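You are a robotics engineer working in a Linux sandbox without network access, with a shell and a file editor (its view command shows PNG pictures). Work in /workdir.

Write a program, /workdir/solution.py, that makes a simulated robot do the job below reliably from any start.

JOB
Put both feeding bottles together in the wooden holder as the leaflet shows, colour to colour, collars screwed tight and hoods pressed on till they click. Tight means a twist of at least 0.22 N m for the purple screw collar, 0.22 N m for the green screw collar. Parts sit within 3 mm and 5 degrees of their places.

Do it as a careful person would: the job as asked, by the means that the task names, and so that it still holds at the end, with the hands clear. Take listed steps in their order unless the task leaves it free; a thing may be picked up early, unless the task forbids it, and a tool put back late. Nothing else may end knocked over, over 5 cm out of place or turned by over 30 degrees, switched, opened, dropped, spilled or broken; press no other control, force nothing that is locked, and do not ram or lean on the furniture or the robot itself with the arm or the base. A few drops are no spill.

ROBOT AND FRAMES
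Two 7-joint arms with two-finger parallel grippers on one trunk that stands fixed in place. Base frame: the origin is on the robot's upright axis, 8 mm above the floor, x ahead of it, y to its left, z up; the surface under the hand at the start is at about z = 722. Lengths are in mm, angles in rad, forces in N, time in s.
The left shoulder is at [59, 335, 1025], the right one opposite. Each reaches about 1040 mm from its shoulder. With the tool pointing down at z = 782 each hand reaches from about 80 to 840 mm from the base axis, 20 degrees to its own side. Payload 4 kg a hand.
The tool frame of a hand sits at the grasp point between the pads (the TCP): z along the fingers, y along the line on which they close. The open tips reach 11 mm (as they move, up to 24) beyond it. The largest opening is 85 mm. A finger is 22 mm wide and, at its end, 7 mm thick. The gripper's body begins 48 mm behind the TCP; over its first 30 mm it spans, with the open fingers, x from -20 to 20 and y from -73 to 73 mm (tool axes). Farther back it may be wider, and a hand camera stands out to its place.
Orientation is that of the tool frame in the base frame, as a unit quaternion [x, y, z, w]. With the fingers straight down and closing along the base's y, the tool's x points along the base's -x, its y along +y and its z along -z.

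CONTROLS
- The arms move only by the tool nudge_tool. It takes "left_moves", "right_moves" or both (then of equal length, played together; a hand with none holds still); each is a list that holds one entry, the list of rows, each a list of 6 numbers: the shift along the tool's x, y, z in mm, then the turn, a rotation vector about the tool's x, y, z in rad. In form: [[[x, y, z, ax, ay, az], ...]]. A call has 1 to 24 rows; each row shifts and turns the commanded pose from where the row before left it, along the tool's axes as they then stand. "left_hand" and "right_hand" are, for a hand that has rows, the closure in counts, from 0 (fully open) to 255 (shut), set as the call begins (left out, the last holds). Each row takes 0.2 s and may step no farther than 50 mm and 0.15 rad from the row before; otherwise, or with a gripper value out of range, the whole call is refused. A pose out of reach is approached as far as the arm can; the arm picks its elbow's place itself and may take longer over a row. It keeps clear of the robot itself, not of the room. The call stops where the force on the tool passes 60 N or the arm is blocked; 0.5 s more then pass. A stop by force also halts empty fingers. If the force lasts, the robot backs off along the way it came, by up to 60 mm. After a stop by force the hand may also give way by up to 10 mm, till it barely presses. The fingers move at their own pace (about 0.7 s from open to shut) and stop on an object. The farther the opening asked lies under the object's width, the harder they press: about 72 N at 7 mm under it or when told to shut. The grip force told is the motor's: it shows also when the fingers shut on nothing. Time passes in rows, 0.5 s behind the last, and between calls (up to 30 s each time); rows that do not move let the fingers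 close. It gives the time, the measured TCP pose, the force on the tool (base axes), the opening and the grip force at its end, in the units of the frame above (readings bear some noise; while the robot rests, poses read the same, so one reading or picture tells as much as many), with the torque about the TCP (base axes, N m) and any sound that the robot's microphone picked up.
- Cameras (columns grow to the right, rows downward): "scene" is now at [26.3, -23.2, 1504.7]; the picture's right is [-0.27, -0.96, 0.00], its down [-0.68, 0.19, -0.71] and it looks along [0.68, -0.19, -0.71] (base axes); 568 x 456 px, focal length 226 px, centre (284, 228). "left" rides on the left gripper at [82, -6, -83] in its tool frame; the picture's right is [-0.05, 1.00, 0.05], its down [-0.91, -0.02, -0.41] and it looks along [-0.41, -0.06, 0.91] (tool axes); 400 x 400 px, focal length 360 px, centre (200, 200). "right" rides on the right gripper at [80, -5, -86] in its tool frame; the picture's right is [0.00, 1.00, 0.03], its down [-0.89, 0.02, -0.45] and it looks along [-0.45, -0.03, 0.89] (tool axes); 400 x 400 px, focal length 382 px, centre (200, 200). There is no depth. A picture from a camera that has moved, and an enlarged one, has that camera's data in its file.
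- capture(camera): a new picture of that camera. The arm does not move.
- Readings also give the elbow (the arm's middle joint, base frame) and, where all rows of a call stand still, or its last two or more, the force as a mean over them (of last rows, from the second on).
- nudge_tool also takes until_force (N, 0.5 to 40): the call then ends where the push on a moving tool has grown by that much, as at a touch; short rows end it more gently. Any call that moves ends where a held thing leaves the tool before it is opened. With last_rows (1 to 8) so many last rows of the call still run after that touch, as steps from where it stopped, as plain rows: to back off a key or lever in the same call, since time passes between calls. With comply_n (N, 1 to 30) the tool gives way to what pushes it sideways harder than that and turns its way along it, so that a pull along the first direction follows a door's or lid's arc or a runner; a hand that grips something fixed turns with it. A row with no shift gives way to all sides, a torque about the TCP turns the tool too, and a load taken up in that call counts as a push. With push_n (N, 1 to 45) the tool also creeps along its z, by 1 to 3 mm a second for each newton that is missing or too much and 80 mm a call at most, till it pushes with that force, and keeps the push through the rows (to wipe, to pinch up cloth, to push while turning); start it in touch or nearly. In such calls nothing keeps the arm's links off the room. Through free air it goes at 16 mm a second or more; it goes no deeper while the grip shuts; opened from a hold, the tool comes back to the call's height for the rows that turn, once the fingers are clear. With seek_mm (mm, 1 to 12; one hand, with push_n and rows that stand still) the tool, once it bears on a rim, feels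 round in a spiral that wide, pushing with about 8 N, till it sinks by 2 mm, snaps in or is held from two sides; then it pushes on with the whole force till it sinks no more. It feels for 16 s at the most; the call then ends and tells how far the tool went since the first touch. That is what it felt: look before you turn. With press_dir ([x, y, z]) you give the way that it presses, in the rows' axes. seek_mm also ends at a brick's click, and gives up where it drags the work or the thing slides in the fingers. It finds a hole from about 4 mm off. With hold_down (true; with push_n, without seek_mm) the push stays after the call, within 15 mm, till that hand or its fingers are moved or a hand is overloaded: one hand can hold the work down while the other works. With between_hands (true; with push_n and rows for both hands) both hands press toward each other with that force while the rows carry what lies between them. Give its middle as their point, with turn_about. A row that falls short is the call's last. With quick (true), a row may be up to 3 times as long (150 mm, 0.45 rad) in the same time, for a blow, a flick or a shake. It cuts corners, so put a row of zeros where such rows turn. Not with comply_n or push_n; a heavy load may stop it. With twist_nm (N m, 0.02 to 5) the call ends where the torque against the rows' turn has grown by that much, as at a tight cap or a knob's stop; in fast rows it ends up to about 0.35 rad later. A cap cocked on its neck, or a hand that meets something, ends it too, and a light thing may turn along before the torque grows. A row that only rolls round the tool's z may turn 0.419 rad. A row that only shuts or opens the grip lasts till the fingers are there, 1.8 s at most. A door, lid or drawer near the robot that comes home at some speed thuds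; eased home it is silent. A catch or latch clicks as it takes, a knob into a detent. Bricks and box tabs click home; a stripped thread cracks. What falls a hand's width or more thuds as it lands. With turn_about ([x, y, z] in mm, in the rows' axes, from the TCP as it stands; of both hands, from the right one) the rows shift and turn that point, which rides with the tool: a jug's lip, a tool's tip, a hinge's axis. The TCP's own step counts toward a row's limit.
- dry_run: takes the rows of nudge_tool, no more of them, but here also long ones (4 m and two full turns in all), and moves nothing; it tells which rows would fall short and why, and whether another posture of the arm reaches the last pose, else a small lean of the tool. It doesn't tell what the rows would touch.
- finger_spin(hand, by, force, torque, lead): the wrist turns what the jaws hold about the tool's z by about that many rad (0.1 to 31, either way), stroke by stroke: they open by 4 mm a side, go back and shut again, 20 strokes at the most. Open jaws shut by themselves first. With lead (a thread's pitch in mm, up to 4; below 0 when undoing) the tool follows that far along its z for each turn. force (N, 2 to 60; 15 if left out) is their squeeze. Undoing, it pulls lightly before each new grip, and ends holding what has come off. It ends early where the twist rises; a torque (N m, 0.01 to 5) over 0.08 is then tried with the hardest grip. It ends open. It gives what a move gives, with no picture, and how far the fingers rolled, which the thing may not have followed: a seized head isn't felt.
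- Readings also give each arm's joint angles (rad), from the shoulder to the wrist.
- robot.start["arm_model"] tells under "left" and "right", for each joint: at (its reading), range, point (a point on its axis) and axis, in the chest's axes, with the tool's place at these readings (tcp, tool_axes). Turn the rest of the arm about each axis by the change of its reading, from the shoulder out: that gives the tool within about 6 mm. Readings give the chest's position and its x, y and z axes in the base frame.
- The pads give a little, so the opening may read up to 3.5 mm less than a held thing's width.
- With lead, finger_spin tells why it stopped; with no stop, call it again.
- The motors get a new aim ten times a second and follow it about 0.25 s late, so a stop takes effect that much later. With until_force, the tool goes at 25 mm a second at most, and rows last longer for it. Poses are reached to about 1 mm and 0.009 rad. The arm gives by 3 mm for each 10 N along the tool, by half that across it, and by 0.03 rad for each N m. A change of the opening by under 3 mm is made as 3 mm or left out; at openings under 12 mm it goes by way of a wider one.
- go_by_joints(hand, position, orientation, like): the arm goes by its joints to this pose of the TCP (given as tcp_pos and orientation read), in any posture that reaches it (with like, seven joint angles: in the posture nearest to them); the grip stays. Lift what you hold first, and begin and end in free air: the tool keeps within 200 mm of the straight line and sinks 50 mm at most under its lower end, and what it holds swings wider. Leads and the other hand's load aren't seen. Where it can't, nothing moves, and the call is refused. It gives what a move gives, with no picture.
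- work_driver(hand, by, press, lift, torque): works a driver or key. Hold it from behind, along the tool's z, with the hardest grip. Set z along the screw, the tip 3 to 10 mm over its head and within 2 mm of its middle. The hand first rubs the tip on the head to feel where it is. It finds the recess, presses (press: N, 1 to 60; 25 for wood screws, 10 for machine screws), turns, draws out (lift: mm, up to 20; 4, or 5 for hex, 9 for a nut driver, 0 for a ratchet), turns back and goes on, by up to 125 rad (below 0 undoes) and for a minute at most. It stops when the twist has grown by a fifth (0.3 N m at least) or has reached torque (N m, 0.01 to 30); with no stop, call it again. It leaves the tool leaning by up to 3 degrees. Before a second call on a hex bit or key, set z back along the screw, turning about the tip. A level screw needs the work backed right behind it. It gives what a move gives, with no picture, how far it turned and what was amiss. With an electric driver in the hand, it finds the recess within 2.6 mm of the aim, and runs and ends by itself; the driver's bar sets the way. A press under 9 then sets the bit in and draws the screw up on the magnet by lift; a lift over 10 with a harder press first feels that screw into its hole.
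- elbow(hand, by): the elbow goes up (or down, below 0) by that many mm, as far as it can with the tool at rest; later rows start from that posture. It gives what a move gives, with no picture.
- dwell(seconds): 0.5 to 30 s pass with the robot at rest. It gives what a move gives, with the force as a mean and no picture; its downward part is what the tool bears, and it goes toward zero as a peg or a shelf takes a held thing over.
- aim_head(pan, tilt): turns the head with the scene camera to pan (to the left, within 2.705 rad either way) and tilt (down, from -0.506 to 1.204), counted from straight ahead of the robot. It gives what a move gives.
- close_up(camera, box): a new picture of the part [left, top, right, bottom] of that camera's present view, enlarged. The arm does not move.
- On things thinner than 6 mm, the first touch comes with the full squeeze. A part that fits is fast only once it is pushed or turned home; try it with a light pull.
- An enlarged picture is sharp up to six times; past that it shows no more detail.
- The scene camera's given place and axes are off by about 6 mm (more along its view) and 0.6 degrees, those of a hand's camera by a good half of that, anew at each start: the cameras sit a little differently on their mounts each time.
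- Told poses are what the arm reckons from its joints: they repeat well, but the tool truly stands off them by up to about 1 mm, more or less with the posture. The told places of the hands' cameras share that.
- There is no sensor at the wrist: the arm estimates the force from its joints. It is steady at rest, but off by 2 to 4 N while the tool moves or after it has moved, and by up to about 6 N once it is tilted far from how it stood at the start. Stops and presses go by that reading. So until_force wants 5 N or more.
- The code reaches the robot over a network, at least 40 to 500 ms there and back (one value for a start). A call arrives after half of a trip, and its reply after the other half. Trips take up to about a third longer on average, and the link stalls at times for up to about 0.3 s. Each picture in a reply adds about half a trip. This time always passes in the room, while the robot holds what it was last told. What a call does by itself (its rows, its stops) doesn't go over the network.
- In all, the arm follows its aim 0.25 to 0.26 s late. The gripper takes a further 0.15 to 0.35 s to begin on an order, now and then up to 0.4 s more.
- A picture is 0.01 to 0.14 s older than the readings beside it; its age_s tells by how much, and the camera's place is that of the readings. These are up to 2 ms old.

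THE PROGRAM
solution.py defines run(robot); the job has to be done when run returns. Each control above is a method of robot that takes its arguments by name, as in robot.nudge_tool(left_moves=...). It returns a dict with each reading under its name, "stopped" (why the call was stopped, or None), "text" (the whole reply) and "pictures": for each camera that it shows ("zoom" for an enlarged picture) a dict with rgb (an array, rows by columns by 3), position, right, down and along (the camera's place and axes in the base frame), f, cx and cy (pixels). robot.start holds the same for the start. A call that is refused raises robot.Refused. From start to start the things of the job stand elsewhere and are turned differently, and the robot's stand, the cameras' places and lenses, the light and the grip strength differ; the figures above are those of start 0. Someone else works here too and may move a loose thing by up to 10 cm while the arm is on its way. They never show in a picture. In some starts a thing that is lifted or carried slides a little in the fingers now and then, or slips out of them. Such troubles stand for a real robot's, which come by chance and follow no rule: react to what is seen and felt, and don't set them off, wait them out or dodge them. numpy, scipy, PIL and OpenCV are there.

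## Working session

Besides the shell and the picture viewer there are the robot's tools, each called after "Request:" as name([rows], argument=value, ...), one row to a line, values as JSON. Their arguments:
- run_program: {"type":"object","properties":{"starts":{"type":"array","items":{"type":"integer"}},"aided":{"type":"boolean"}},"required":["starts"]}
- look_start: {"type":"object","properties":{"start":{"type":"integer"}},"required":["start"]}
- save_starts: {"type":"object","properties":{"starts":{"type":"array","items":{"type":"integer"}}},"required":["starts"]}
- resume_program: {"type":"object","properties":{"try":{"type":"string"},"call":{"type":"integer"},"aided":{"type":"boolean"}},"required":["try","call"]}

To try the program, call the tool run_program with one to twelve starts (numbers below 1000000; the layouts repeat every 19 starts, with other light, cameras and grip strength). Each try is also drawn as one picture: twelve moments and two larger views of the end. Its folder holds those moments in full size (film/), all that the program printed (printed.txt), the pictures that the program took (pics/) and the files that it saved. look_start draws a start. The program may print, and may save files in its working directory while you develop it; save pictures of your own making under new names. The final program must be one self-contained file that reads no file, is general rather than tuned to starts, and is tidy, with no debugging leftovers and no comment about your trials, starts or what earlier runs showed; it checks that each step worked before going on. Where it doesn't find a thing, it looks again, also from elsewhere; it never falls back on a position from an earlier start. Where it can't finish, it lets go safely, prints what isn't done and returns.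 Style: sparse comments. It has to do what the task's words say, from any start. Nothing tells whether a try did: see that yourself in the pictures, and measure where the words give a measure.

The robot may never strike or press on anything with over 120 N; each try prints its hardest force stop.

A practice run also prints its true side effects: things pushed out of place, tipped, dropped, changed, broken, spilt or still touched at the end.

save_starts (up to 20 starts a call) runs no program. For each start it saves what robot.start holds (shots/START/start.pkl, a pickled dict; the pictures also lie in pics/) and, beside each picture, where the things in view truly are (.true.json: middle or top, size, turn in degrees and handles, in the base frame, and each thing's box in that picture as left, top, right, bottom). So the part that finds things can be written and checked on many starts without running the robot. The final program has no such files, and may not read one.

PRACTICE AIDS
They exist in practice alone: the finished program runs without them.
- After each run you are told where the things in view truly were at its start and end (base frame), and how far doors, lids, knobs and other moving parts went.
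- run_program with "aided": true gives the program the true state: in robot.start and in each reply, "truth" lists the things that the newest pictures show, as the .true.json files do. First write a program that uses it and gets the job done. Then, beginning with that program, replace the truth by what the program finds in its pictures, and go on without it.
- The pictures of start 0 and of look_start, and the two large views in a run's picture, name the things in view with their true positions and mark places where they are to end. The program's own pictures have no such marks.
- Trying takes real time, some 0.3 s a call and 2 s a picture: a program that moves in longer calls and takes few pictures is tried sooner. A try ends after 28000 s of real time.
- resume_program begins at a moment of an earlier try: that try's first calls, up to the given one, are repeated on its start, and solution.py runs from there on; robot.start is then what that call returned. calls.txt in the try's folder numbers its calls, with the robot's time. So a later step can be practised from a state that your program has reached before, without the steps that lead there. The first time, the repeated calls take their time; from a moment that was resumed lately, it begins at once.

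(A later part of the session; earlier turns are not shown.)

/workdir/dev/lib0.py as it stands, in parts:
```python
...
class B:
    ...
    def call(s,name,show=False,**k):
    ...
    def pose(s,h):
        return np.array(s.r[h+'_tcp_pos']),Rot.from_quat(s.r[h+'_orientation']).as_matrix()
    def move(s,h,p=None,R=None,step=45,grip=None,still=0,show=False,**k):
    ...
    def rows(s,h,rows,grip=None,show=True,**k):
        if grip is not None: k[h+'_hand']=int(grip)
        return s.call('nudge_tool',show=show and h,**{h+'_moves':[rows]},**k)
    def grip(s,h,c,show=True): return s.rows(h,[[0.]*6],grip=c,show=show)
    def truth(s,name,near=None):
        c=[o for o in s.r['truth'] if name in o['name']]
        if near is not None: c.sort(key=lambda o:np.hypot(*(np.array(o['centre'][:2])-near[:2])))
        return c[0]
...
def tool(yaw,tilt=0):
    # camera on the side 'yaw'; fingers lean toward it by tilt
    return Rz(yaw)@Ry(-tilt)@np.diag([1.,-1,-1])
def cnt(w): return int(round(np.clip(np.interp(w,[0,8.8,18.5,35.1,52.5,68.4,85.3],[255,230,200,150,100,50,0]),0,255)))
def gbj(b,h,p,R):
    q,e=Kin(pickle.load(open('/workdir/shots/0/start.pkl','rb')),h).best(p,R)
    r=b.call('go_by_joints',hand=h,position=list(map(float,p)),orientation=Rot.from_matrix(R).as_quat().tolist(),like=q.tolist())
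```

View /workdir/m.png

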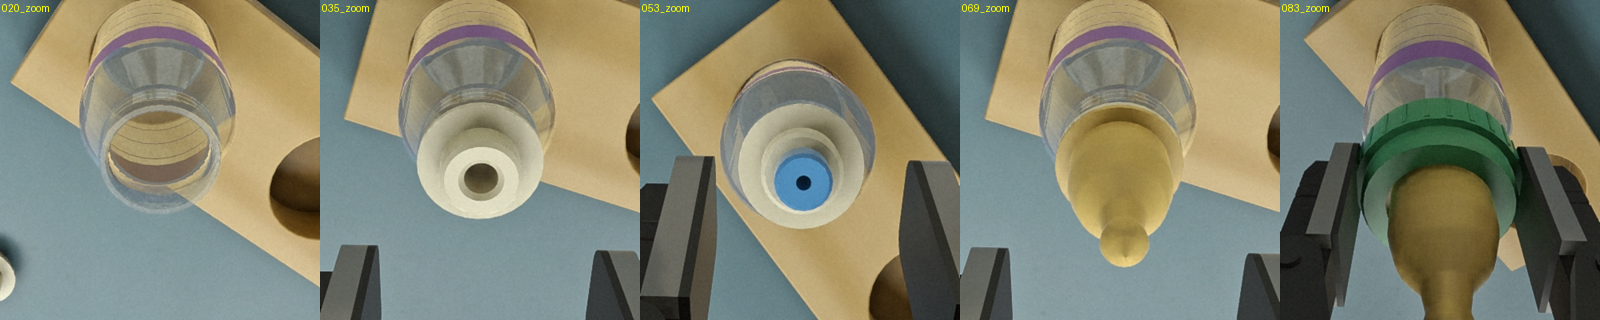

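Request:
resume_program(try="008_start0", call=67, aided=true)

```text
start 0: the program ran to its end; ended at 136 s after 16 calls; force stops 0; side effects: fb teat0 is still touched; fb collar0 is still touched; fb bottle1 is still touched; picture: runs/009_start0/film.png
truly, at the start (base frame, mm): bottle holder middle [661.0, -291.0, 740.0], turned -108.0 degrees; purple feeding bottle middle [708.0, -120.0, 781.0], turned -160.0 degrees; vent insert middle [692.0, -547.0, 732.0], turned -44.0 degrees; vent tube middle [711.0, 200.0, 776.0], turned -41.0 degrees; latex teat middle [582.0, -2.0, 745.0], turned -78.0 degrees; green feeding bottle middle [604.0, 222.0, 781.0], turned -10.0 degrees; vent insert middle [531.0, -200.0, 732.0], turned 100.0 degrees; vent tube middle [703.0, 153.0, 776.0], turned 67.0 degrees; latex teat middle [690.0, -6.0, 745.0], turned -16.0 degrees; purple screw collar middle [535.0, 230.0, 732.0], turned -81.0 degrees; purple bottle hood middle [526.0, -506.0, 748.0], turned 28.0 degrees; green screw collar middle [581.0, 115.0, 732.0], turned 89.0 degrees; green bottle hood middle [493.0, 96.0, 748.0], turned -167.0 degrees; tube stand middle [707.0, 177.0, 740.0], turned -99.0 degrees
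truly, at the end (base frame, mm): bottle holder middle [661.0, -291.0, 740.0], turned -108.0 degrees; purple feeding bottle middle [678.0, -246.0, 791.0], turned 179.0 degrees; vent insert middle [692.0, -547.0, 732.0], turned -44.0 degrees; vent tube middle [710.0, 200.0, 776.0], turned -41.0 degrees; latex teat middle [681.0, -246.0, 874.0], turned -23.0 degrees; green feeding bottle middle [604.0, 222.0, 781.0], turned -10.0 degrees; vent tube middle [680.0, -246.0, 823.0], turned 124.0 degrees; latex teat middle [690.0, -6.0, 745.0], turned -16.0 degrees; purple screw collar middle [535.0, 230.0, 732.0], turned -81.0 degrees; purple bottle hood middle [526.0, -506.0, 748.0], turned 28.0 degrees; green screw collar middle [680.0, -245.0, 847.0], turned 127.0 degrees; green bottle hood middle [493.0, 96.0, 748.0], turned -167.0 degrees; leaflet middle [957.0, -227.0, 855.0], turned -77.0 degrees; tube stand middle [707.0, 176.0, 740.0], turned -99.0 degrees
| grip_width: 45.2 | grip_force: 69.7
11 nudge_tool tcp_pos: [678.5, -244.7, 847.0] | contact_force: [-2.5, -0.4, 2.7] | ft_torque: [-0.04, -0.1, -0.01] | grip_width: 45.2 | grip_force: 70.3 | stopped in row 7 (right hand): the torque grew by the amount asked; the commanded pose is now the measured one
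     [('holder', [661.0, -291.0, 740.0], -108.0, 0), ('bottle', [678.0, -245.0, 791.0], -162.0, 1), ('collar', [678.0, -245.0, 847.0], 147.0, 2)]
12 nudge_tool tcp_pos: [679.1, -245.2, 847.3] | contact_force: [-2.5, 0.2, 2.4] | ft_torque: [-0.08, -0.02, 0.08] | grip_width: 44.7 | grip_force: 69.3 | stopped in row 6 (right hand): the torque grew by the amount asked; the commanded pose is now the measured one
     [('holder', [661.0, -291.0, 740.0], -108.0, 0), ('bottle', [678.0, -245.0, 791.0], -164.0, 1), ('collar', [679.0, -245.0, 847.0], 144.0, 2)]
13 nudge_tool tcp_pos: [679.4, -245.1, 847.4] | contact_force: [-2.5, 0.3, 4.2] | ft_torque: [-0.22, 0.03, -0.02] | grip_width: 44.7 | grip_force: 70.2 | stopped in row 7 (right hand): the torque grew by the amount asked; the commanded pose is now the measured one
     [('holder', [661.0, -291.0, 740.0], -108.0, 0), ('bottle', [678.0, -245.0, 791.0], -169.0, 2), ('collar', [679.0, -245.0, 847.0], 139.0, 2)]
14 nudge_tool tcp_pos: [679.3, -244.7, 847.2] | contact_force: [-1.6, 0.8, 3.7] | ft_torque: [-0.23, 0.13, 0.14] | grip_width: 44.7 | grip_force: 70.1 | stopped in row 7 (right hand): the torque grew by the amount asked; the commanded pose is now the measured one
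     [('holder', [661.0, -291.0, 740.0], -108.0, 0), ('bottle', [678.0, -245.0, 791.0], -173.0, 2), ('collar', [679.0, -245.0, 847.0], 136.0, 2)]
15 nudge_tool tcp_pos: [679.5, -245.0, 847.3] | contact_force: [-1.3, 0.9, 3.8] | ft_torque: [0.01, 0.13, 0.03] | grip_width: 44.7 | grip_force: 69.7 | stopped in row 7 (right hand): the torque grew by the amount asked; the commanded pose is now the measured one
     [('holder', [661.0, -291.0, 740.0], -108.0, 0), ('bottle', [678.0, -245.0, 791.0], -177.0, 2), ('collar', [679.0, -245.0, 847.0], 131.0, 2)]
16 nudge_tool tcp_pos: [679.5, -245.2, 847.5] | contact_force: [-1.3, 1.3, 3.4] | ft_torque: [-0.04, 0.28, 0.08] | grip_width: 44.7 | grip_force: 69.8 | stopped in row 7 (right hand): the torque grew by the amount asked; the commanded pose is now the measured one
     [('holder', [661.0, -291.0, 740.0], -108.0, 0), ('bottle', [678.0, -246.0, 791.0], 179.0, 2), ('collar', [680.0, -245.0, 847.0], 127.0, 2)]
```

```bash
cd /workdir; head -17 runs/009_start0/printed.txt | cut -c1-330
```

```text
1 nudge_tool tcp_pos: [676.2, -244.1, 861.3] | contact_force: [0.2, 0.4, -1.3] | ft_torque: [-0.07, -0.07, -0.07] | grip_width: 44.7 | grip_force: 42.1
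     [('holder', [661.0, -291.0, 740.0], -108.0, 0), ('bottle', [676.0, -245.0, 791.0], -160.0, 0), ('collar', [676.0, -245.0, 847.0], 66.0, 0)]
2 nudge_tool tcp_pos: [676.1, -244.3, 861.4] | contact_force: [0.5, -0.6, -1.2] | ft_torque: [-0.11, 0.05, -0.08] | grip_width: 44.7 | grip_force: 41.7
     [('holder', [661.0, -291.0, 740.0], -108.0, 0), ('bottle', [676.0, -245.0, 791.0], -161.0, 0), ('collar', [676.0, -245.0, 847.0], 44.0, 0)]
3 nudge_tool tcp_pos: [676.1, -244.5, 861.4] | contact_force: [-0.5, 0.1, -1.2] | ft_torque: [-0.45, -0.19, 0.06] | grip_width: 44.7 | grip_force: 41.8
     [('holder', [661.0, -291.0, 740.0], -108.0, 0), ('bottle', [676.0, -245.0, 791.0], -161.0, 0), ('collar', [676.0, -246.0, 847.0], 20.0, 0)]
4 nudge_tool tcp_pos: [676.2, -244.2, 861.5] | contact_force: [0.9, 0.5, -1.2] | ft_torque: [-0.25, 0.04, -0.04] | grip_width: 44.7 | grip_force: 41.5
     [('holder', [661.0, -291.0, 740.0], -108.0, 0), ('bottle', [676.0, -245.0, 791.0], -161.0, 0), ('collar', [676.0, -246.0, 847.0], -3.0, 0)]
5 nudge_tool tcp_pos: [676.3, -244.0, 861.4] | contact_force: [-0.3, -0.3, -0.9] | ft_torque: [-0.2, -0.19, 0.1] | grip_width: 44.7 | grip_force: 41.9
     [('holder', [661.0, -291.0, 740.0], -108.0, 0), ('bottle', [676.0, -245.0, 791.0], -161.0, 0), ('collar', [676.0, -245.0, 847.0], -25.0, 0)]
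6 nudge_tool tcp_pos: [675.8, -244.3, 861.3] | contact_force: [0.0, 0.6, 0.5] | ft_torque: [-0.12, -0.21, -0.04] | grip_width: 44.7 | grip_force: 41.2
     [('holder', [661.0, -291.0, 740.0], -108.0, 0), ('bottle', [676.0, -246.0, 791.0], -164.0, 0), ('collar', [675.0, -246.0, 847.0], -48.0, 0)]
7 nudge_tool tcp_pos: [677.5, -244.2, 861.1] | contact_force: [-8.7, -1.3, 31.5] | still pressing with: 35 | ft_torque: [-0.12, 0.22, -0.04] | grip_width: 44.7 | grip_force: 41.4
     [('holder', [661.0, -291.0, 740.0], -108.0, 0), ('bottle', [676.0, -246.0, 791.0], -164.0, 0), ('collar', [677.0, -245.0, 846.0], -48.0, 0)]
8 nudge_tool tcp_pos: [679.6, -244.2, 846.2] | contact_force: [2.0, 0.0, 11.3] | ft_torque: [-0.09, 0.15, 0.11] | grip_width: 55.9 | grip_force: 0.0
9 nudge_tool tcp_pos: [678.3, -244.3, 846.7] | contact_force: [-1.2, -0.4, 13.0] | ft_torque: [-0.03, 0.01, -0.14] | grip_width: 55.9 | grip_force: 0.1
10 nudge_tool tcp_pos: [678.0, -244.8, 846.7] | contact_force: [-1.2, -0.3, 12.4] | ft_torque: [-0.1, -0.06, -0.05] | grip_width: 45.2 | grip_force: 69.7
```

```bash
cd /workdir; cat dev/lib0.py > solution.py; cat >> solution.py <<'E'
def run(robot):
    b=B(robot)
    h='right'; H=np.array([676.1,-244.5])
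    def tr(): print(b.n,b.r['right_tcp_pos'][2],b.r['right_contact_force'][2],b.r['right_ft_torque'][2],[(o['name'][-6:],o['centre'][2],o['yaw']) for o in b.r['truth'] if np.hypot(*(o['centre'][:2]-H))<60 and o['name'][-6:] in('bottle','collar')])
    b.grip(h,cnt(56),False); b.rows(h,[[0,0,0,0,0,-.4]]*5,show=False); b.grip(h,255,False)
    for i in range(10):
        b.rows(h,[[0,0,0,0,0,.1]]*5,twist_nm=.4,show=False); tr()
    b.call('finger_spin',show=h,hand=h,by=8,torque=.3,lead=2); tr()
    b.call('finger_spin',show=h,hand=h,by=8,torque=.3,lead=2); tr()
E
```

```text
(no output)
```

Request:
resume_program(try="008_start0", call=67, aided=true)

```text
start 0: the program ran to its end; ended at 211 s after 15 calls; force stops 0; side effects: none; picture: runs/010_start0/film.png
truly, at the start (base frame, mm): bottle holder middle [661.0, -291.0, 740.0], turned -108.0 degrees; purple feeding bottle middle [708.0, -120.0, 781.0], turned -160.0 degrees; vent insert middle [692.0, -547.0, 732.0], turned -44.0 degrees; vent tube middle [711.0, 200.0, 776.0], turned -41.0 degrees; latex teat middle [582.0, -2.0, 745.0], turned -78.0 degrees; green feeding bottle middle [604.0, 222.0, 781.0], turned -10.0 degrees; vent insert middle [531.0, -200.0, 732.0], turned 100.0 degrees; vent tube middle [703.0, 153.0, 776.0], turned 67.0 degrees; latex teat middle [690.0, -6.0, 745.0], turned -16.0 degrees; purple screw collar middle [535.0, 230.0, 732.0], turned -81.0 degrees; purple bottle hood middle [526.0, -506.0, 748.0], turned 28.0 degrees; green screw collar middle [581.0, 115.0, 732.0], turned 89.0 degrees; green bottle hood middle [493.0, 96.0, 748.0], turned -167.0 degrees; tube stand middle [707.0, 177.0, 740.0], turned -99.0 degrees
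truly, at the end (base frame, mm): bottle holder middle [661.0, -291.0, 740.0], turned -108.0 degrees; purple feeding bottle middle [675.0, -246.0, 791.0], turned 176.0 degrees; vent insert middle [692.0, -547.0, 732.0], turned -44.0 degrees; vent tube middle [710.0, 200.0, 776.0], turned -41.0 degrees; latex teat middle [675.0, -246.0, 874.0], turned -64.0 degrees; green feeding bottle middle [604.0, 222.0, 781.0], turned -10.0 degrees; vent tube middle [675.0, -246.0, 823.0], turned 86.0 degrees; latex teat middle [690.0, -6.0, 745.0], turned -16.0 degrees; purple screw collar middle [535.0, 230.0, 732.0], turned -81.0 degrees; green screw collar middle [675.0, -246.0, 847.0], turned -34.0 degrees; green bottle hood middle [493.0, 96.0, 748.0], turned -167.0 degrees; leaflet middle [957.0, -227.0, 855.0], turned -77.0 degrees; tube stand middle [707.0, 176.0, 740.0], turned -99.0 degrees
4 861.6 -1.8 -0.02 [('bottle', 791.0, -160.0), ('collar', 847.0, 60.0)]
5 861.4 0.1 -0.03 [('bottle', 791.0, -160.0), ('collar', 847.0, 31.0)]
6 861.4 -1.0 -0.04 [('bottle', 791.0, -161.0), ('collar', 847.0, 3.0)]
7 861.4 -0.9 0.12 [('bottle', 791.0, -161.0), ('collar', 847.0, -26.0)]
8 861.6 0.1 0.16 [('bottle', 791.0, -162.0), ('collar', 847.0, -54.0)]
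9 861.6 -1.2 -0.05 [('bottle', 791.0, -162.0), ('collar', 847.0, -83.0)]
10 861.6 -0.7 0.03 [('bottle', 791.0, -162.0), ('collar', 847.0, -112.0)]
11 861.6 -1.6 0.05 [('bottle', 791.0, -163.0), ('collar', 847.0, -141.0)]
12 861.4 -0.8 0.06 [('bottle', 791.0, -163.0), ('collar', 847.0, -169.0)]
13 861.5 -0.3 -0.04 [('bottle', 791.0, -163.0), ('collar', 847.0, 162.0)]
14 finger_spin tcp_pos: [676.0, -244.1, 861.3] | contact_force: [0.6, 1.3, 0.4] | ft_torque: [-0.33, 0.1, 0.11] | grip_width: 66.8 | grip_force: 0.0 | fingers rolled: 7.994 | strokes: 4
14 861.3 0.4 0.11 [('bottle', 791.0, -171.0), ('collar', 847.0, 64.0)]
15 finger_spin tcp_pos: [676.0, -245.1, 860.6] | contact_force: [0.6, 0.2, -0.2] | ft_torque: [-0.3, 0.0, -0.01] | grip_width: 66.8 | grip_force: 0.1 | fingers rolled: 7.994 | strokes: 4
15 860.6 -0.2 -0.01 [('bottle', 791.0, 176.0), ('collar', 847.0, -34.0)]
```

```bash
cd /workdir; cat dev/lib0.py > solution.py; cat >> solution.py <<'E'
def run(robot):
    b=B(robot)
    h='right'; H=np.array([676.1,-244.5]); top=849.3
    def tr(): print(b.n,b.r['right_tcp_pos'][2],b.r['right_contact_force'][2],b.r['right_ft_torque'][2],[(o['name'][-6:],o['centre'][2],o['yaw']) for o in b.r['truth'] if np.hypot(*(o['centre'][:2]-H))<60 and o['name'][-6:] in('bottle','collar')])
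    for name,xy,z0,gz,zt,w,sq,yaw,tilt,depth in [('collar',(535,230),722.3,25,top-12,45,5,.8,.3,62)]:
        R=tool(yaw,tilt); g=np.array([*xy,z0+gz]); off=-R[:,2]*[15,15,0]; g+=off
        b.move(h,[*g[:2],980],R,grip=cnt(w+20)); b.move(h,g,R)
        b.grip(h,cnt(w-sq))
        b.move(h,[*g[:2],max(990,zt+gz+depth+20)],R)
        t=np.array([*H,zt+gz])+off
        b.move(h,[*t[:2],max(990,zt+gz+depth+20)],R); b.move(h,t+[0,0,depth+15],R);b.move(h,t+[0,0,depth+10],R)
        b.call('capture',camera=h); print(name,t)
        for k in range(2):
            b.move(h,t-[0,0,4],R,step=10,until_force=8,show=True); tr()
    b.grip(h,cnt(58),False); tr(); z=b.pose(h)[0][2]
    b.move(h,[*H,z],tool(1.5)); b.move(h,[*H,z],tool(2.6)); b.grip(h,255,False); tr()
    for i in range(10):
        b.rows(h,[[0,0,0.04,0,0,.1]]*5,twist_nm=.4,show=False); tr()
    b.call('finger_spin',show=h,hand=h,by=8,torque=.3,lead=2); tr()
    b.call('finger_spin',show=h,hand=h,by=8,torque=.3,lead=2); tr()
E
```

```text
(no output)
```

Request:
resume_program(try="008_start0", call=56, aided=true)

```text
start 0: the program ran to its end; ended at 213 s after 26 calls; force stops 0; side effects: none; picture: runs/011_start0/film.png
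truly, at the start (base frame, mm): bottle holder middle [661.0, -291.0, 740.0], turned -108.0 degrees; purple feeding bottle middle [708.0, -120.0, 781.0], turned -160.0 degrees; vent insert middle [692.0, -547.0, 732.0], turned -44.0 degrees; vent tube middle [711.0, 200.0, 776.0], turned -41.0 degrees; latex teat middle [582.0, -2.0, 745.0], turned -78.0 degrees; green feeding bottle middle [604.0, 222.0, 781.0], turned -10.0 degrees; vent insert middle [531.0, -200.0, 732.0], turned 100.0 degrees; vent tube middle [703.0, 153.0, 776.0], turned 67.0 degrees; latex teat middle [690.0, -6.0, 745.0], turned -16.0 degrees; purple screw collar middle [535.0, 230.0, 732.0], turned -81.0 degrees; purple bottle hood middle [526.0, -506.0, 748.0], turned 28.0 degrees; green screw collar middle [581.0, 115.0, 732.0], turned 89.0 degrees; green bottle hood middle [493.0, 96.0, 748.0], turned -167.0 degrees; tube stand middle [707.0, 177.0, 740.0], turned -99.0 degrees
truly, at the end (base frame, mm): bottle holder middle [660.0, -291.0, 740.0], turned -108.0 degrees; purple feeding bottle middle [674.0, -245.0, 791.0], turned -165.0 degrees; vent insert middle [692.0, -547.0, 732.0], turned -44.0 degrees; vent tube middle [710.0, 200.0, 776.0], turned -41.0 degrees; latex teat middle [674.0, -244.0, 874.0], turned -82.0 degrees; green feeding bottle middle [604.0, 222.0, 781.0], turned -10.0 degrees; vent insert middle [674.0, -244.0, 851.0], turned 98.0 degrees; vent tube middle [674.0, -244.0, 823.0], turned 68.0 degrees; latex teat middle [690.0, -6.0, 745.0], turned -16.0 degrees; purple screw collar middle [674.0, -245.0, 854.0], turned 160.0 degrees; green screw collar middle [581.0, 115.0, 732.0], turned 89.0 degrees; green bottle hood middle [493.0, 96.0, 748.0], turned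 -167.0 degrees; leaflet middle [957.0, -227.0, 855.0], turned -77.0 degrees; tube stand middle [707.0, 176.0, 740.0], turned -99.0 degrees
3 nudge_tool tcp_pos: [530.2, 227.5, 748.0] | contact_force: [0.7, 1.0, -0.7] | ft_torque: [-0.05, 0.04, 0.15] | grip_width: 44.7 | grip_force: 41.7
collar [ 673.01163634 -247.6798983   862.3       ]
9 nudge_tool tcp_pos: [673.2, -248.0, 874.1] | contact_force: [-1.2, 0.8, -0.8] | ft_torque: [-0.19, -0.23, -0.01] | grip_width: 44.7 | grip_force: 41.8 | stopped in row 8 (right hand): 's line, as far along as the tool got
9 874.1 -0.8 -0.01 [('bottle', 791.0, -159.0), ('collar', 858.0, -81.0)]
10 nudge_tool tcp_pos: [674.1, -247.7, 873.5] | contact_force: [-0.7, 1.1, -0.8] | ft_torque: [-0.27, -0.13, 0.11] | grip_width: 44.7 | grip_force: 41.1 | stopped in row 2 (right hand): 's line, as far along as the tool got
10 873.5 -0.8 0.11 [('bottle', 791.0, -160.0), ('collar', 858.0, -81.0)]
11 873.7 -0.7 0.07 [('bottle', 791.0, -160.0), ('collar', 855.0, -76.0)]
14 873.1 0.0 -0.07 [('bottle', 791.0, -160.0), ('collar', 855.0, -76.0)]
15 873.1 -0.6 0.01 [('bottle', 791.0, 172.0), ('collar', 855.0, -105.0)]
16 873.1 -1.2 0.04 [('bottle', 791.0, 143.0), ('collar', 855.0, -133.0)]
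17 873.1 -0.5 0.0 [('bottle', 791.0, 114.0), ('collar', 855.0, -162.0)]
18 873.2 0.8 0.18 [('bottle', 791.0, 86.0), ('collar', 855.0, 169.0)]
19 873.3 -0.7 -0.01 [('bottle', 791.0, 57.0), ('collar', 855.0, 141.0)]
20 873.2 -0.3 0.19 [('bottle', 791.0, 30.0), ('collar', 855.0, 112.0)]
21 873.2 -0.8 0.06 [('bottle', 791.0, 2.0), ('collar', 855.0, 84.0)]
22 873.5 -0.8 -0.08 [('bottle', 791.0, -27.0), ('collar', 855.0, 55.0)]
23 873.4 -0.3 -0.02 [('bottle', 791.0, -55.0), ('collar', 855.0, 26.0)]
24 873.3 -0.2 0.17 [('bottle', 791.0, -84.0), ('collar', 855.0, -3.0)]
25 finger_spin tcp_pos: [674.3, -244.1, 872.7] | contact_force: [0.1, 0.0, 0.3] | ft_torque: [-0.14, -0.02, 0.07] | grip_width: 64.5 | grip_force: 0.0 | fingers rolled: 7.994 | strokes: 4
25 872.7 0.3 0.07 [('bottle', 791.0, -125.0), ('collar', 854.0, -101.0)]
26 finger_spin tcp_pos: [674.3, -244.9, 872.9] | contact_force: [0.1, 1.0, -0.8] | ft_torque: [-0.47, 0.0, 0.04] | grip_width: 64.5 | grip_force: 0.0 | fingers rolled: 7.994 | strokes: 4
26 872.9 -0.8 0.04 [('bottle', 791.0, -165.0), ('collar', 854.0, 160.0)]
```

```bash
cd /workdir; sed -n '68,72p' runs/011_start0/calls.txt; cat dev/lib0.py > solution.py; cat >> solution.py <<'E'
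def run(robot):
    b=B(robot)
    h='right'; H=np.array([676.1,-244.5]); top=849.3
    def tr(): print(b.n,b.r['right_tcp_pos'],b.r['right_contact_force'][2],b.r['right_ft_torque'][2],b.r['right_joint angles'][6],[(o['name'][-6:-4],o['centre'][2],o['yaw'],o['tilt']) for o in b.r['truth'] if np.hypot(*(o['centre'][:2]-H))<60 and o['name'][-6:] in('bottle','collar')],(b.r['stopped'] or '')[:50])
    tr()
    for f in (10,20,30,40):
        b.rows(h,[[0,0,0,0,0,0]]*3+[[0,0,0.04,0,0,.15]]*8,push_n=f,show=False); tr()
    for i in range(5):
        b.grip(h,cnt(58),False); b.rows(h,[[0,0,0,0,0,-.4]]*12,show=False); b.grip(h,255,False)
        b.rows(h,[[0,0,0,0,0,0]]*4+[[0,0,0.1,0,0,.24]]*20,push_n=30,twist_nm=.6,show=False); tr()
        if b.r['stopped']: break
E
```

```text
68 111.1 s nudge_tool
69 113.3 s nudge_tool
70 115.2 s nudge_tool
71 116.8 s nudge_tool
72 118.4 s nudge_tool
```

Request:
resume_program(try="011_start0", call=70, aided=true)

```text
start 0: the program ran to its end; ended at 147 s after 8 calls; force stops 0; side effects: fb teat0 is still touched; fb bottle1 is still touched; fb collar1 is still touched; picture: runs/012_start0/film.png
truly, at the start (base frame, mm): bottle holder middle [661.0, -291.0, 740.0], turned -108.0 degrees; purple feeding bottle middle [708.0, -120.0, 781.0], turned -160.0 degrees; vent insert middle [692.0, -547.0, 732.0], turned -44.0 degrees; vent tube middle [711.0, 200.0, 776.0], turned -41.0 degrees; latex teat middle [582.0, -2.0, 745.0], turned -78.0 degrees; green feeding bottle middle [604.0, 222.0, 781.0], turned -10.0 degrees; vent insert middle [531.0, -200.0, 732.0], turned 100.0 degrees; vent tube middle [703.0, 153.0, 776.0], turned 67.0 degrees; latex teat middle [690.0, -6.0, 745.0], turned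 -16.0 degrees; purple screw collar middle [535.0, 230.0, 732.0], turned -81.0 degrees; purple bottle hood middle [526.0, -506.0, 748.0], turned 28.0 degrees; green screw collar middle [581.0, 115.0, 732.0], turned 89.0 degrees; green bottle hood middle [493.0, 96.0, 748.0], turned -167.0 degrees; tube stand middle [707.0, 177.0, 740.0], turned -99.0 degrees
truly, at the end (base frame, mm): bottle holder middle [661.0, -291.0, 740.0], turned -108.0 degrees; purple feeding bottle middle [677.0, -245.0, 791.0], turned 64.0 degrees; vent insert middle [692.0, -547.0, 732.0], turned -44.0 degrees; vent tube middle [710.0, 200.0, 776.0], turned -41.0 degrees; latex teat middle [677.0, -244.0, 873.0], turned -14.0 degrees; green feeding bottle middle [604.0, 222.0, 781.0], turned -10.0 degrees; vent tube middle [677.0, -245.0, 822.0], turned 138.0 degrees; latex teat middle [690.0, -6.0, 745.0], turned -16.0 degrees; purple screw collar middle [677.0, -245.0, 852.0], turned 174.0 degrees; purple bottle hood middle [526.0, -506.0, 748.0], turned 28.0 degrees; green screw collar middle [581.0, 115.0, 732.0], turned 89.0 degrees; green bottle hood middle [493.0, 96.0, 748.0], turned -167.0 degrees; leaflet middle [957.0, -227.0, 855.0], turned -77.0 degrees; tube stand middle [707.0, 176.0, 740.0], turned -99.0 degrees
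0 [675.7, -243.9, 873.2] 0.0 -0.07 2.304 [('bo', 791.0, -160.0, 0), ('co', 855.0, -76.0, 0)] 
1 [676.4, -244.1, 872.2] 9.9 0.08 1.234 [('bo', 791.0, -160.0, 0), ('co', 854.0, -145.0, 0)] 
2 [678.0, -244.2, 871.8] 22.0 0.17 0.162 [('bo', 791.0, -161.0, 0), ('co', 854.0, 147.0, 0)] 
3 [678.4, -245.3, 870.7] 30.2 0.1 -0.915 [('bo', 790.0, -161.0, 0), ('co', 853.0, 78.0, 0)] 
4 [677.7, -244.9, 869.9] 39.2 0.02 -2.005 [('bo', 790.0, -161.0, 0), ('co', 852.0, 9.0, 0)] 
8 nudge_tool tcp_pos: [399.8, 600.1, 1050.0] | contact_force: [-0.7, -0.3, 0.6] | ft_torque: [-0.21, -0.1, -0.04] | grip_width: 85.3 | grip_force: 0.1 | tcp_pos: [678.2, -244.7, 847.1] | contact_force: [-1.7, -0.6, 1.6] | ft_torque: [-0.13, 0.13, 0.3] | grip_width: 43.9 | grip_force: 70.2 | stopped in row 20 (right hand): the torque grew by the amount asked; the commanded pose is now the measured one
8 [678.2, -244.7, 847.1] 1.6 0.3 -1.295 [('bo', 791.0, 64.0, 0), ('co', 852.0, 174.0, 0)] stopped in row 20 (right hand): the torque grew by
```

```bash
cd /workdir; cat dev/lib0.py > solution.py; cat >> solution.py <<'E'
def run(robot):
    b=B(robot)
    h='right'; H=np.array([676.1,-244.5]); top=849.3
    def call(name,show=False,**k):
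        b.n+=1; b.r=getattr(robot,name)(**k); return b.r
    b.call=call
    def tr(m=''): print(b.n,m,b.r['right_tcp_pos'],b.r['right_contact_force'][2],b.r['right_ft_torque'][2],b.r['right_joint angles'][6],[(o['name'][-6:-4],o['centre'][2],o['yaw']) for o in b.r['truth'] if np.hypot(*(o['centre'][:2]-H))<60 and o['name'][-6:] in('bottle','collar')],(b.r['stopped'] or '')[:18],[(k,v) for k,v in b.r.items() if 'sound' in k or 'hear' in k or 'micro' in k])
    def relieve():
        b.rows(h,[[0,0,-.3*b.r['right_contact_force'][2],0,0,0]])
    for i in range(8):
        b.rows(h,[[0,0,0,0,0,0]]*4+[[0,0,0.1,0,0,.24]]*20,push_n=12,twist_nm=.1); tr('run')
        st=b.r['stopped']; relieve()
        b.grip(h,cnt(58)); n=int((2.3-b.r['right_joint angles'][6])/.4)
        if n>0: b.rows(h,[[0,0,0,0,0,-.4]]*n)
        b.grip(h,255)
        if st and b.truth('purple screw')['centre'][2]<848.5: break
    for t in (.1,.15,.2,.25,.3,.35,.4,.5,.6,.8):
        b.rows(h,[[0,0,0,0,0,0]]*6,push_n=44)
        b.rows(h,[[0,0,0.,0,0,.03]]*20,push_n=44,twist_nm=t); tr(t)
        relieve(); b.grip(h,cnt(58)); b.grip(h,255)
        if b.r['right_joint angles'][6]<-2.3: break
E
```

```text
(no output)
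```

Request:
resume_program(try="011_start0", call=70, aided=true)

```text
start 0: the program ran to its end; ended at 307 s after 88 calls; force stops 0; side effects: none; picture: runs/013_start0/film.png
truly, at the start (base frame, mm): bottle holder middle [661.0, -291.0, 740.0], turned -108.0 degrees; purple feeding bottle middle [708.0, -120.0, 781.0], turned -160.0 degrees; vent insert middle [692.0, -547.0, 732.0], turned -44.0 degrees; vent tube middle [711.0, 200.0, 776.0], turned -41.0 degrees; latex teat middle [582.0, -2.0, 745.0], turned -78.0 degrees; green feeding bottle middle [604.0, 222.0, 781.0], turned -10.0 degrees; vent insert middle [531.0, -200.0, 732.0], turned 100.0 degrees; vent tube middle [703.0, 153.0, 776.0], turned 67.0 degrees; latex teat middle [690.0, -6.0, 745.0], turned -16.0 degrees; purple screw collar middle [535.0, 230.0, 732.0], turned -81.0 degrees; purple bottle hood middle [526.0, -506.0, 748.0], turned 28.0 degrees; green screw collar middle [581.0, 115.0, 732.0], turned 89.0 degrees; green bottle hood middle [493.0, 96.0, 748.0], turned -167.0 degrees; tube stand middle [707.0, 177.0, 740.0], turned -99.0 degrees
truly, at the end (base frame, mm): bottle holder middle [634.0, -239.0, 740.0], turned -118.0 degrees; purple feeding bottle middle [657.0, -196.0, 791.0], turned -167.0 degrees; vent insert middle [692.0, -547.0, 732.0], turned -44.0 degrees; vent tube middle [710.0, 200.0, 776.0], turned -41.0 degrees; latex teat middle [657.0, -197.0, 873.0], turned -82.0 degrees; green feeding bottle middle [604.0, 222.0, 781.0], turned -10.0 degrees; latex teat middle [690.0, -6.0, 745.0], turned -16.0 degrees; purple screw collar middle [657.0, -196.0, 847.0], turned 156.0 degrees; purple bottle hood middle [526.0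, -506.0, 748.0], turned 28.0 degrees; green screw collar middle [581.0, 115.0, 732.0], turned 89.0 degrees; green bottle hood middle [493.0, 96.0, 748.0], turned -167.0 degrees; leaflet middle [957.0, -227.0, 855.0], turned -77.0 degrees; tube stand middle [707.0, 176.0, 740.0], turned -99.0 degrees
1 run [676.2, -244.3, 872.9] -0.6 0.09 2.131 [('bo', 791.0, -156.0), ('co', 855.0, -87.0)] stopped in row 6 ( []
5 run [677.4, -243.8, 872.2] 0.1 0.13 0.393 [('bo', 791.0, -156.0), ('co', 854.0, 162.0)] stopped in row 13  []
10 run [677.7, -244.8, 869.8] -0.5 0.03 -0.55 [('bo', 791.0, -153.0), ('co', 853.0, 34.0)] stopped in row 15  []
15 run [678.4, -245.1, 868.6] 0.5 0.16 1.285 [('bo', 791.0, -150.0), ('co', 852.0, -8.0)] stopped in row 8 ( []
20 run [677.4, -244.5, 867.4] -0.2 0.08 0.164 [('bo', 791.0, -150.0), ('co', 851.0, -123.0)] stopped in row 13  []
25 run [678.7, -244.5, 866.5] -0.1 0.07 1.918 [('bo', 791.0, -146.0), ('co', 851.0, -132.0)] stopped in row 6 ( []
29 run [678.8, -245.1, 866.1] -0.8 0.19 1.684 [('bo', 791.0, -145.0), ('co', 851.0, -146.0)] stopped in row 6 ( []
34 run [679.1, -244.6, 863.5] -0.1 0.24 -2.299 [('bo', 791.0, -150.0), ('co', 849.0, -61.0)] stopped in row 24  []
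40 0.1 [679.2, -245.2, 862.3] 44.1 0.1 1.157 [('bo', 790.0, -150.0), ('co', 848.0, -96.0)]  []
45 0.15 [680.1, -244.7, 862.3] 43.3 0.0 0.621 [('bo', 791.0, -151.0), ('co', 848.0, -130.0)]  []
50 0.2 [681.6, -244.1, 862.1] 43.7 -0.04 0.082 [('bo', 791.0, -152.0), ('co', 847.0, -165.0)]  []
55 0.25 [685.1, -243.4, 863.2] 2.0 0.08 -0.154 [('bo', 791.0, -152.0), ('co', 848.0, 179.0)] stopped in row 11  []
60 0.3 [689.2, -245.1, 862.9] 2.5 -0.12 -0.393 [('bo', 791.0, -158.0), ('co', 848.0, 163.0)] stopped in row 12  []
65 0.35 [693.0, -245.0, 862.3] 1.8 0.06 -0.408 [('bo', 791.0, -160.0), ('co', 848.0, 161.0)] stopped in row 3 ( []
70 0.4 [699.9, -249.0, 861.0] 2.3 0.04 -0.553 [('bo', 792.0, -162.0), ('co', 848.0, 159.0)] stopped in row 7 ( []
75 0.5 [711.3, -252.4, 808.8] 3.6 0.06 -0.951 [('bo', 792.0, -167.0), ('co', 849.0, 154.0)] stopped in row 19  []
80 0.6 [719.2, -253.5, 813.2] 44.2 0.17 -1.456 [('bo', 795.0, -179.0), ('co', 850.0, 144.0)]  []
85 0.8 [722.4, -252.4, 746.9] 42.0 0.19 -1.969 [('bo', 793.0, -171.0), ('co', 849.0, 152.0)]  []
```

```bash
cd /workdir; cat dev/lib0.py > solution.py; cat >> solution.py <<'E'
def run(robot):
    b=B(robot)
    def call(name,show=False,**k):
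        b.n+=1; b.r=getattr(robot,name)(**k); return b.r
    b.call=call
    T=robot.start['truth']
    ho=b.truth('holder'); s=ho['size'][0]/183; a=np.radians(ho['yaw']); z0=ho['foot_top_z'][0]
    S=np.array([60,-335])
    H=min([np.array(ho['centre'][:2])+k*48.9*s*np.array([np.cos(a),np.sin(a)]) for k in(1,-1)],key=lambda p:np.linalg.norm(p-S))
    bo=min([o for o in T if 'feeding' in o['name']],key=lambda o:np.linalg.norm(o['centre'][:2]-S))
    h='right'
    gbj(b,'left',[400,600,1050],tool(0.5)); gbj(b,'right',[500,-330,1050],tool(0))
    R=tool(1.57); g=np.array([*bo['centre'][:2],z0+85*s]); zs=z0+250
    b.move(h,[*g[:2],zs],R,grip=cnt(50*s+16)); b.move(h,g,R); b.grip(h,255); b.move(h,[*g[:2],zs],R); R=tool(2.3)
    b.move(h,[*H,zs],R); t=np.array([*H,z0+95*s]); b.move(h,t+[0,0,35],R); b.move(h,t+[0,0,30],R)
    for k in range(3): b.move(h,t,R,until_force=10)
    def tr(m=''):
        o=b.truth(bo['name']); print(m,(b.pose(h)[0]-t).round(1),b.r['right_contact_force'],b.r['right_ft_torque'][2],b.r['right_joint angles'][6],o['yaw'],o['tilt'],(b.r['stopped'] or '')[10:18])
    print(b.r['right_grip_force'],s)
    for tw in (.2,.3,.4,.5,.6,.75,.9,1.1):
        p,R=b.pose(h); R=tool(np.arctan2(R[1,0],R[0,0]))
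        b.move(h,t,R); b.rows(h,[[0,0,4,0,0,0]]*3)
        b.move(h,[*H,b.pose(h)[0][2]])
        if tw==.2: tr('push')
        b.rows(h,[[0,0,0.,0,0,.03]]*12,twist_nm=tw); tr(tw)
        if not b.r['stopped']: break
E
```

```text
(no output)
```

Request:
run_program(starts=[0,3,5], aided=true)

```text
start 0: the program ran to its end; ended at 38 s after 16 calls; force stops 0; side effects: fb bottle1 is still touched; picture: runs/014_start0/film.png
truly, at the start (base frame, mm): bottle holder middle [661.0, -291.0, 740.0], turned -108.0 degrees; purple feeding bottle middle [708.0, -120.0, 781.0], turned -160.0 degrees; vent insert middle [692.0, -547.0, 732.0], turned -44.0 degrees; vent tube middle [711.0, 200.0, 776.0], turned -41.0 degrees; latex teat middle [582.0, -2.0, 745.0], turned -78.0 degrees; green feeding bottle middle [604.0, 222.0, 781.0], turned -10.0 degrees; vent insert middle [531.0, -200.0, 732.0], turned 100.0 degrees; vent tube middle [703.0, 153.0, 776.0], turned 67.0 degrees; latex teat middle [690.0, -6.0, 745.0], turned -16.0 degrees; purple screw collar middle [535.0, 230.0, 732.0], turned -81.0 degrees; purple bottle hood middle [526.0, -506.0, 748.0], turned 28.0 degrees; green screw collar middle [581.0, 115.0, 732.0], turned 89.0 degrees; green bottle hood middle [493.0, 96.0, 748.0], turned -167.0 degrees; tube stand middle [707.0, 177.0, 740.0], turned -99.0 degrees
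truly, at the end (base frame, mm): bottle holder middle [661.0, -292.0, 740.0], turned -109.0 degrees; purple feeding bottle middle [646.0, -338.0, 791.0], turned -138.0 degrees; vent insert middle [692.0, -547.0, 732.0], turned -44.0 degrees; vent tube middle [711.0, 200.0, 776.0], turned -41.0 degrees; latex teat middle [582.0, -2.0, 745.0], turned -78.0 degrees; green feeding bottle middle [604.0, 222.0, 781.0], turned -10.0 degrees; vent insert middle [531.0, -200.0, 732.0], turned 100.0 degrees; vent tube middle [703.0, 153.0, 776.0], turned 67.0 degrees; latex teat middle [690.0, -6.0, 745.0], turned -16.0 degrees; purple screw collar middle [535.0, 230.0, 732.0], turned -81.0 degrees; purple bottle hood middle [526.0, -506.0, 748.0], turned 28.0 degrees; green screw collar middle [581.0, 115.0, 732.0], turned 89.0 degrees; green bottle hood middle [493.0, 96.0, 748.0], turned -167.0 degrees; leaflet middle [957.0, -227.0, 855.0], turned -77.0 degrees; glasses case middle [974.0, -580.0, 744.0], turned -86.0 degrees
70.8 1.0
push [0.9 0.3 0.2] [-4.9, -0.7, 19.8] 0.1 2.063 -118.0 0 
0.2 [1.  0.2 0.2] [-3.8, -0.5, 18.4] 0.23 1.759 -138.0 0

start 3: the program ran to its end; ended at 43 s after 16 calls; force stops 0; side effects: fb bottle0 is still touched; picture: runs/014_start3/film.png
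truly, at the start (base frame, mm): bottle holder middle [540.0, -209.0, 749.0], turned -89.0 degrees; purple feeding bottle middle [439.0, -144.0, 795.0], turned 158.0 degrees; vent insert middle [392.0, -377.0, 740.0], turned -158.0 degrees; vent tube middle [770.0, 190.0, 790.0], turned -157.0 degrees; latex teat middle [693.0, -280.0, 754.0], turned -55.0 degrees; green feeding bottle middle [388.0, -501.0, 795.0], turned -64.0 degrees; vent insert middle [384.0, -299.0, 740.0], turned 84.0 degrees; vent tube middle [795.0, 142.0, 790.0], turned 108.0 degrees; latex teat middle [647.0, -508.0, 754.0], turned 162.0 degrees; purple screw collar middle [558.0, 230.0, 740.0], turned -94.0 degrees; purple bottle hood middle [476.0, 56.0, 758.0], turned -102.0 degrees; green screw collar middle [703.0, -98.0, 740.0], turned 72.0 degrees; green bottle hood middle [636.0, 43.0, 758.0], turned -101.0 degrees
truly, at the end (base frame, mm): bottle holder middle [540.0, -209.0, 749.0], turned -89.0 degrees; purple feeding bottle middle [439.0, -144.0, 795.0], turned 158.0 degrees; vent insert middle [392.0, -377.0, 740.0], turned -158.0 degrees; vent tube middle [770.0, 190.0, 790.0], turned -157.0 degrees; latex teat middle [693.0, -280.0, 754.0], turned -55.0 degrees; green feeding bottle middle [541.0, -262.0, 806.0], turned -43.0 degrees; vent insert middle [384.0, -299.0, 740.0], turned 84.0 degrees; vent tube middle [795.0, 142.0, 790.0], turned 108.0 degrees; latex teat middle [647.0, -508.0, 754.0], turned 162.0 degrees; purple screw collar middle [558.0, 230.0, 740.0], turned -94.0 degrees; purple bottle hood middle [476.0, 56.0, 758.0], turned -102.0 degrees; green screw collar middle [703.0, -98.0, 740.0], turned 72.0 degrees; green bottle hood middle [636.0, 43.0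, 758.0], turned -101.0 degrees; leaflet middle [891.0, -153.0, 857.0], turned -104.0 degrees
78.4 1.1147540983606556
push [ 0.8  0.4 -0.2] [-5.6, -0.6, 21.8] 0.1 1.932 -22.0 0 
0.2 [ 0.7  0.5 -0.2] [-0.8, 1.1, 17.6] 0.21 1.642 -43.0 0

start 5: the program ran to its end; ended at 38 s after 16 calls; force stops 0; side effects: fb bottle0 is still touched; picture: runs/014_start5/film.png
truly, at the start (base frame, mm): bottle holder middle [577.0, -165.0, 755.0], turned -96.0 degrees; purple feeding bottle middle [826.0, 186.0, 795.0], turned 74.0 degrees; vent insert middle [541.0, 45.0, 747.0], turned -25.0 degrees; vent tube middle [713.0, 236.0, 791.0], turned 14.0 degrees; latex teat middle [511.0, 92.0, 760.0], turned -84.0 degrees; green feeding bottle middle [436.0, -475.0, 795.0], turned -138.0 degrees; vent insert middle [451.0, -297.0, 747.0], turned 121.0 degrees; vent tube middle [725.0, 191.0, 791.0], turned 168.0 degrees; latex teat middle [608.0, -297.0, 760.0], turned 142.0 degrees; purple screw collar middle [578.0, 255.0, 747.0], turned -128.0 degrees; purple bottle hood middle [724.0, 75.0, 763.0], turned 81.0 degrees; green screw collar middle [448.0, -129.0, 747.0], turned 115.0 degrees; green bottle hood middle [533.0, -429.0, 763.0], turned -18.0 degrees; leaflet middle [829.0, -216.0, 867.0], turned -79.0 degrees; tube stand middle [719.0, 213.0, 755.0], turned -76.0 degrees
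truly, at the end (base frame, mm): bottle holder middle [578.0, -165.0, 755.0], turned -97.0 degrees; purple feeding bottle middle [826.0, 186.0, 795.0], turned 74.0 degrees; vent insert middle [541.0, 45.0, 747.0], turned -25.0 degrees; vent tube middle [713.0, 236.0, 791.0], turned 14.0 degrees; latex teat middle [511.0, 92.0, 760.0], turned -84.0 degrees; green feeding bottle middle [573.0, -211.0, 805.0], turned -116.0 degrees; vent insert middle [451.0, -297.0, 747.0], turned 121.0 degrees; vent tube middle [725.0, 191.0, 791.0], turned 168.0 degrees; latex teat middle [608.0, -297.0, 760.0], turned 142.0 degrees; purple screw collar middle [578.0, 255.0, 747.0], turned -128.0 degrees; purple bottle hood middle [724.0, 75.0, 763.0], turned 81.0 degrees; green screw collar middle [448.0, -129.0, 747.0], turned 115.0 degrees; green bottle hood middle [533.0, -429.0, 763.0], turned -18.0 degrees; leaflet middle [829.0, -216.0, 867.0], turned -79.0 degrees
79.8 0.9726775956284153
push [ 0.7  0.2 -0.8] [-1.3, -0.1, 18.7] -0.03 1.829 -96.0 0 
0.2 [ 1.2  0.5 -0.8] [-7.3, -1.4, 20.1] 0.07 1.536 -116.0 0
```

```bash
cd /workdir; python3 - <<'E'
s=open('solution.py').read()
i=s.index("    for tw in (.2")
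s=s[:i]+'''    for F in (44,):
        out=[]
        for i in range(12):
            b.rows(h,[[0,0,0,0,0,0]]*(8 if i==0 else 0)+[[0,0,0,0,0,(-1)**i*.05]]*6,push_n=F)
            out.append(b.r['right_ft_torque'][2])
            if i in(0,2): tr('p'); b.move(h,[*H,b.pose(h)[0][2]]); tr('q')
        print(out,(np.mean(out[::2])-np.mean(out[1::2]))/2)
    for tw in (.2,.25,.3,.35,.4,.45,.5,.6):
        p,R=b.pose(h); R=tool(np.arctan2(R[1,0],R[0,0]))
        b.move(h,t,R); b.rows(h,[[0,0,0,0,0,0]]*8,push_n=44)
        b.rows(h,[[0,0,0.,0,0,.03]]*12,twist_nm=tw,push_n=44); tr(tw)
        if not b.r['stopped']: break
'''
open('solution.py','w').write(s)
E
```

```text
(no output)
```

Request:
run_program(starts=[0,3], aided=true)

```text
start 0: the program ran to its end; ended at 80 s after 41 calls; force stops 0; side effects: fb bottle1 is still touched; picture: runs/015_start0/film.png
truly, at the start (base frame, mm): bottle holder middle [661.0, -291.0, 740.0], turned -108.0 degrees; purple feeding bottle middle [708.0, -120.0, 781.0], turned -160.0 degrees; vent insert middle [692.0, -547.0, 732.0], turned -44.0 degrees; vent tube middle [711.0, 200.0, 776.0], turned -41.0 degrees; latex teat middle [582.0, -2.0, 745.0], turned -78.0 degrees; green feeding bottle middle [604.0, 222.0, 781.0], turned -10.0 degrees; vent insert middle [531.0, -200.0, 732.0], turned 100.0 degrees; vent tube middle [703.0, 153.0, 776.0], turned 67.0 degrees; latex teat middle [690.0, -6.0, 745.0], turned -16.0 degrees; purple screw collar middle [535.0, 230.0, 732.0], turned -81.0 degrees; purple bottle hood middle [526.0, -506.0, 748.0], turned 28.0 degrees; green screw collar middle [581.0, 115.0, 732.0], turned 89.0 degrees; green bottle hood middle [493.0, 96.0, 748.0], turned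 -167.0 degrees; tube stand middle [707.0, 177.0, 740.0], turned -99.0 degrees
truly, at the end (base frame, mm): bottle holder middle [663.0, -292.0, 740.0], turned -110.0 degrees; purple feeding bottle middle [647.0, -337.0, 791.0], turned -145.0 degrees; vent insert middle [692.0, -547.0, 732.0], turned -44.0 degrees; vent tube middle [711.0, 200.0, 776.0], turned -41.0 degrees; latex teat middle [582.0, -2.0, 745.0], turned -78.0 degrees; green feeding bottle middle [604.0, 222.0, 781.0], turned -10.0 degrees; vent insert middle [531.0, -200.0, 732.0], turned 100.0 degrees; vent tube middle [703.0, 153.0, 776.0], turned 67.0 degrees; latex teat middle [690.0, -6.0, 745.0], turned -16.0 degrees; purple screw collar middle [535.0, 230.0, 732.0], turned -81.0 degrees; purple bottle hood middle [526.0, -506.0, 748.0], turned 28.0 degrees; green screw collar middle [581.0, 115.0, 732.0], turned 89.0 degrees; green bottle hood middle [493.0, 96.0, 748.0], turned -167.0 degrees; leaflet middle [957.0, -227.0, 855.0], turned -77.0 degrees; glasses case middle [974.0, -580.0, 744.0], turned -86.0 degrees
69.1 1.0
p [ 1.3  1.8 -0.3] [-14.0, 1.1, 43.0] 0.69 1.806 -135.0 0 
q [ 1.3  1.6 -0.3] [-9.8, 3.7, 42.3] 0.38 1.801 -135.0 0 
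p [ 1.6  1.5 -0.7] [-14.0, 1.1, 46.3] 0.2 1.799 -135.0 0 
q [ 1.6  1.1 -0.7] [-4.7, 4.9, 38.9] 0.04 1.794 -135.0 0 
[0.69, -0.46, 0.2, -0.37, 0.27, -0.38, 0.28, -0.29, 0.22, -0.26, 0.13, -0.41] 0.32999999999999996
0.2 [ 2.3  0.2 -1.3] [-2.7, 0.4, 2.3] 0.0 2.021 -121.0 0  row 3 (
0.25 [ 2.3  0.5 -1.2] [-2.7, 0.8, 3.1] 0.1 2.0 -122.0 0  row 3 (
0.3 [ 2.4  1.  -1.2] [-2.6, 0.2, 2.5] 0.18 1.981 -123.0 0  row 3 (
0.35 [ 2.7  1.2 -1.3] [-1.4, 1.3, 2.0] 0.17 1.955 -125.0 0  row 3 (
0.4 [ 2.1  1.  -1.5] [-14.4, -0.1, 45.5] 0.39 1.662 -145.0 0

start 3: the program ran to its end; ended at 82 s after 35 calls; force stops 0; side effects: fb bottle0 is still touched; picture: runs/015_start3/film.png
truly, at the start (base frame, mm): bottle holder middle [540.0, -209.0, 749.0], turned -89.0 degrees; purple feeding bottle middle [439.0, -144.0, 795.0], turned 158.0 degrees; vent insert middle [392.0, -377.0, 740.0], turned -158.0 degrees; vent tube middle [770.0, 190.0, 790.0], turned -157.0 degrees; latex teat middle [693.0, -280.0, 754.0], turned -55.0 degrees; green feeding bottle middle [388.0, -501.0, 795.0], turned -64.0 degrees; vent insert middle [384.0, -299.0, 740.0], turned 84.0 degrees; vent tube middle [795.0, 142.0, 790.0], turned 108.0 degrees; latex teat middle [647.0, -508.0, 754.0], turned 162.0 degrees; purple screw collar middle [558.0, 230.0, 740.0], turned -94.0 degrees; purple bottle hood middle [476.0, 56.0, 758.0], turned -102.0 degrees; green screw collar middle [703.0, -98.0, 740.0], turned 72.0 degrees; green bottle hood middle [636.0, 43.0, 758.0], turned -101.0 degrees
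truly, at the end (base frame, mm): bottle holder middle [549.0, -207.0, 749.0], turned -97.0 degrees; purple feeding bottle middle [439.0, -144.0, 795.0], turned 158.0 degrees; vent insert middle [392.0, -377.0, 740.0], turned -158.0 degrees; vent tube middle [770.0, 190.0, 790.0], turned -157.0 degrees; green feeding bottle middle [544.0, -260.0, 806.0], turned -56.0 degrees; vent insert middle [384.0, -299.0, 740.0], turned 84.0 degrees; vent tube middle [795.0, 142.0, 790.0], turned 108.0 degrees; latex teat middle [647.0, -508.0, 754.0], turned 162.0 degrees; purple screw collar middle [558.0, 230.0, 740.0], turned -94.0 degrees; purple bottle hood middle [476.0, 56.0, 758.0], turned -102.0 degrees; green screw collar middle [703.0, -98.0, 740.0], turned 72.0 degrees; green bottle hood middle [636.0, 43.0, 758.0], turned -101.0 degrees; leaflet middle [891.0, -153.0, 857.0], turned -104.0 degrees
78.6 1.1147540983606556
p [ 0.3  0.8 -1.5] [-12.6, -0.9, 44.2] 0.46 1.684 -38.0 0 
q [ 0.4  0.8 -1.6] [-12.0, 0.5, 43.8] 0.2 1.679 -39.0 0 
p [ 0.9  0.2 -9.2] [-10.9, -1.3, 41.5] 0.58 1.679 -49.0 0 
q [ 0.9  0.1 -9.7] [-9.1, -0.6, 43.5] 0.13 1.672 -49.0 0 
[0.46, -0.18, 0.58, -0.03, 0.21, 0.04, 0.33, 0.19, -0.01, 0.19, 0.12, -0.02] 0.125
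0.2 [  3.8   0.3 -11.7] [-0.9, -0.4, 0.4] -0.04 1.831 -36.0 0  row 3 (
0.25 [  1.4   1.4 -11.7] [-2.0, -1.0, 1.4] 0.03 1.826 -36.0 0  row 2 (
0.3 [  3.3   2.6 -11.8] [-7.8, -2.1, 41.9] 0.25 1.545 -56.0 0
```

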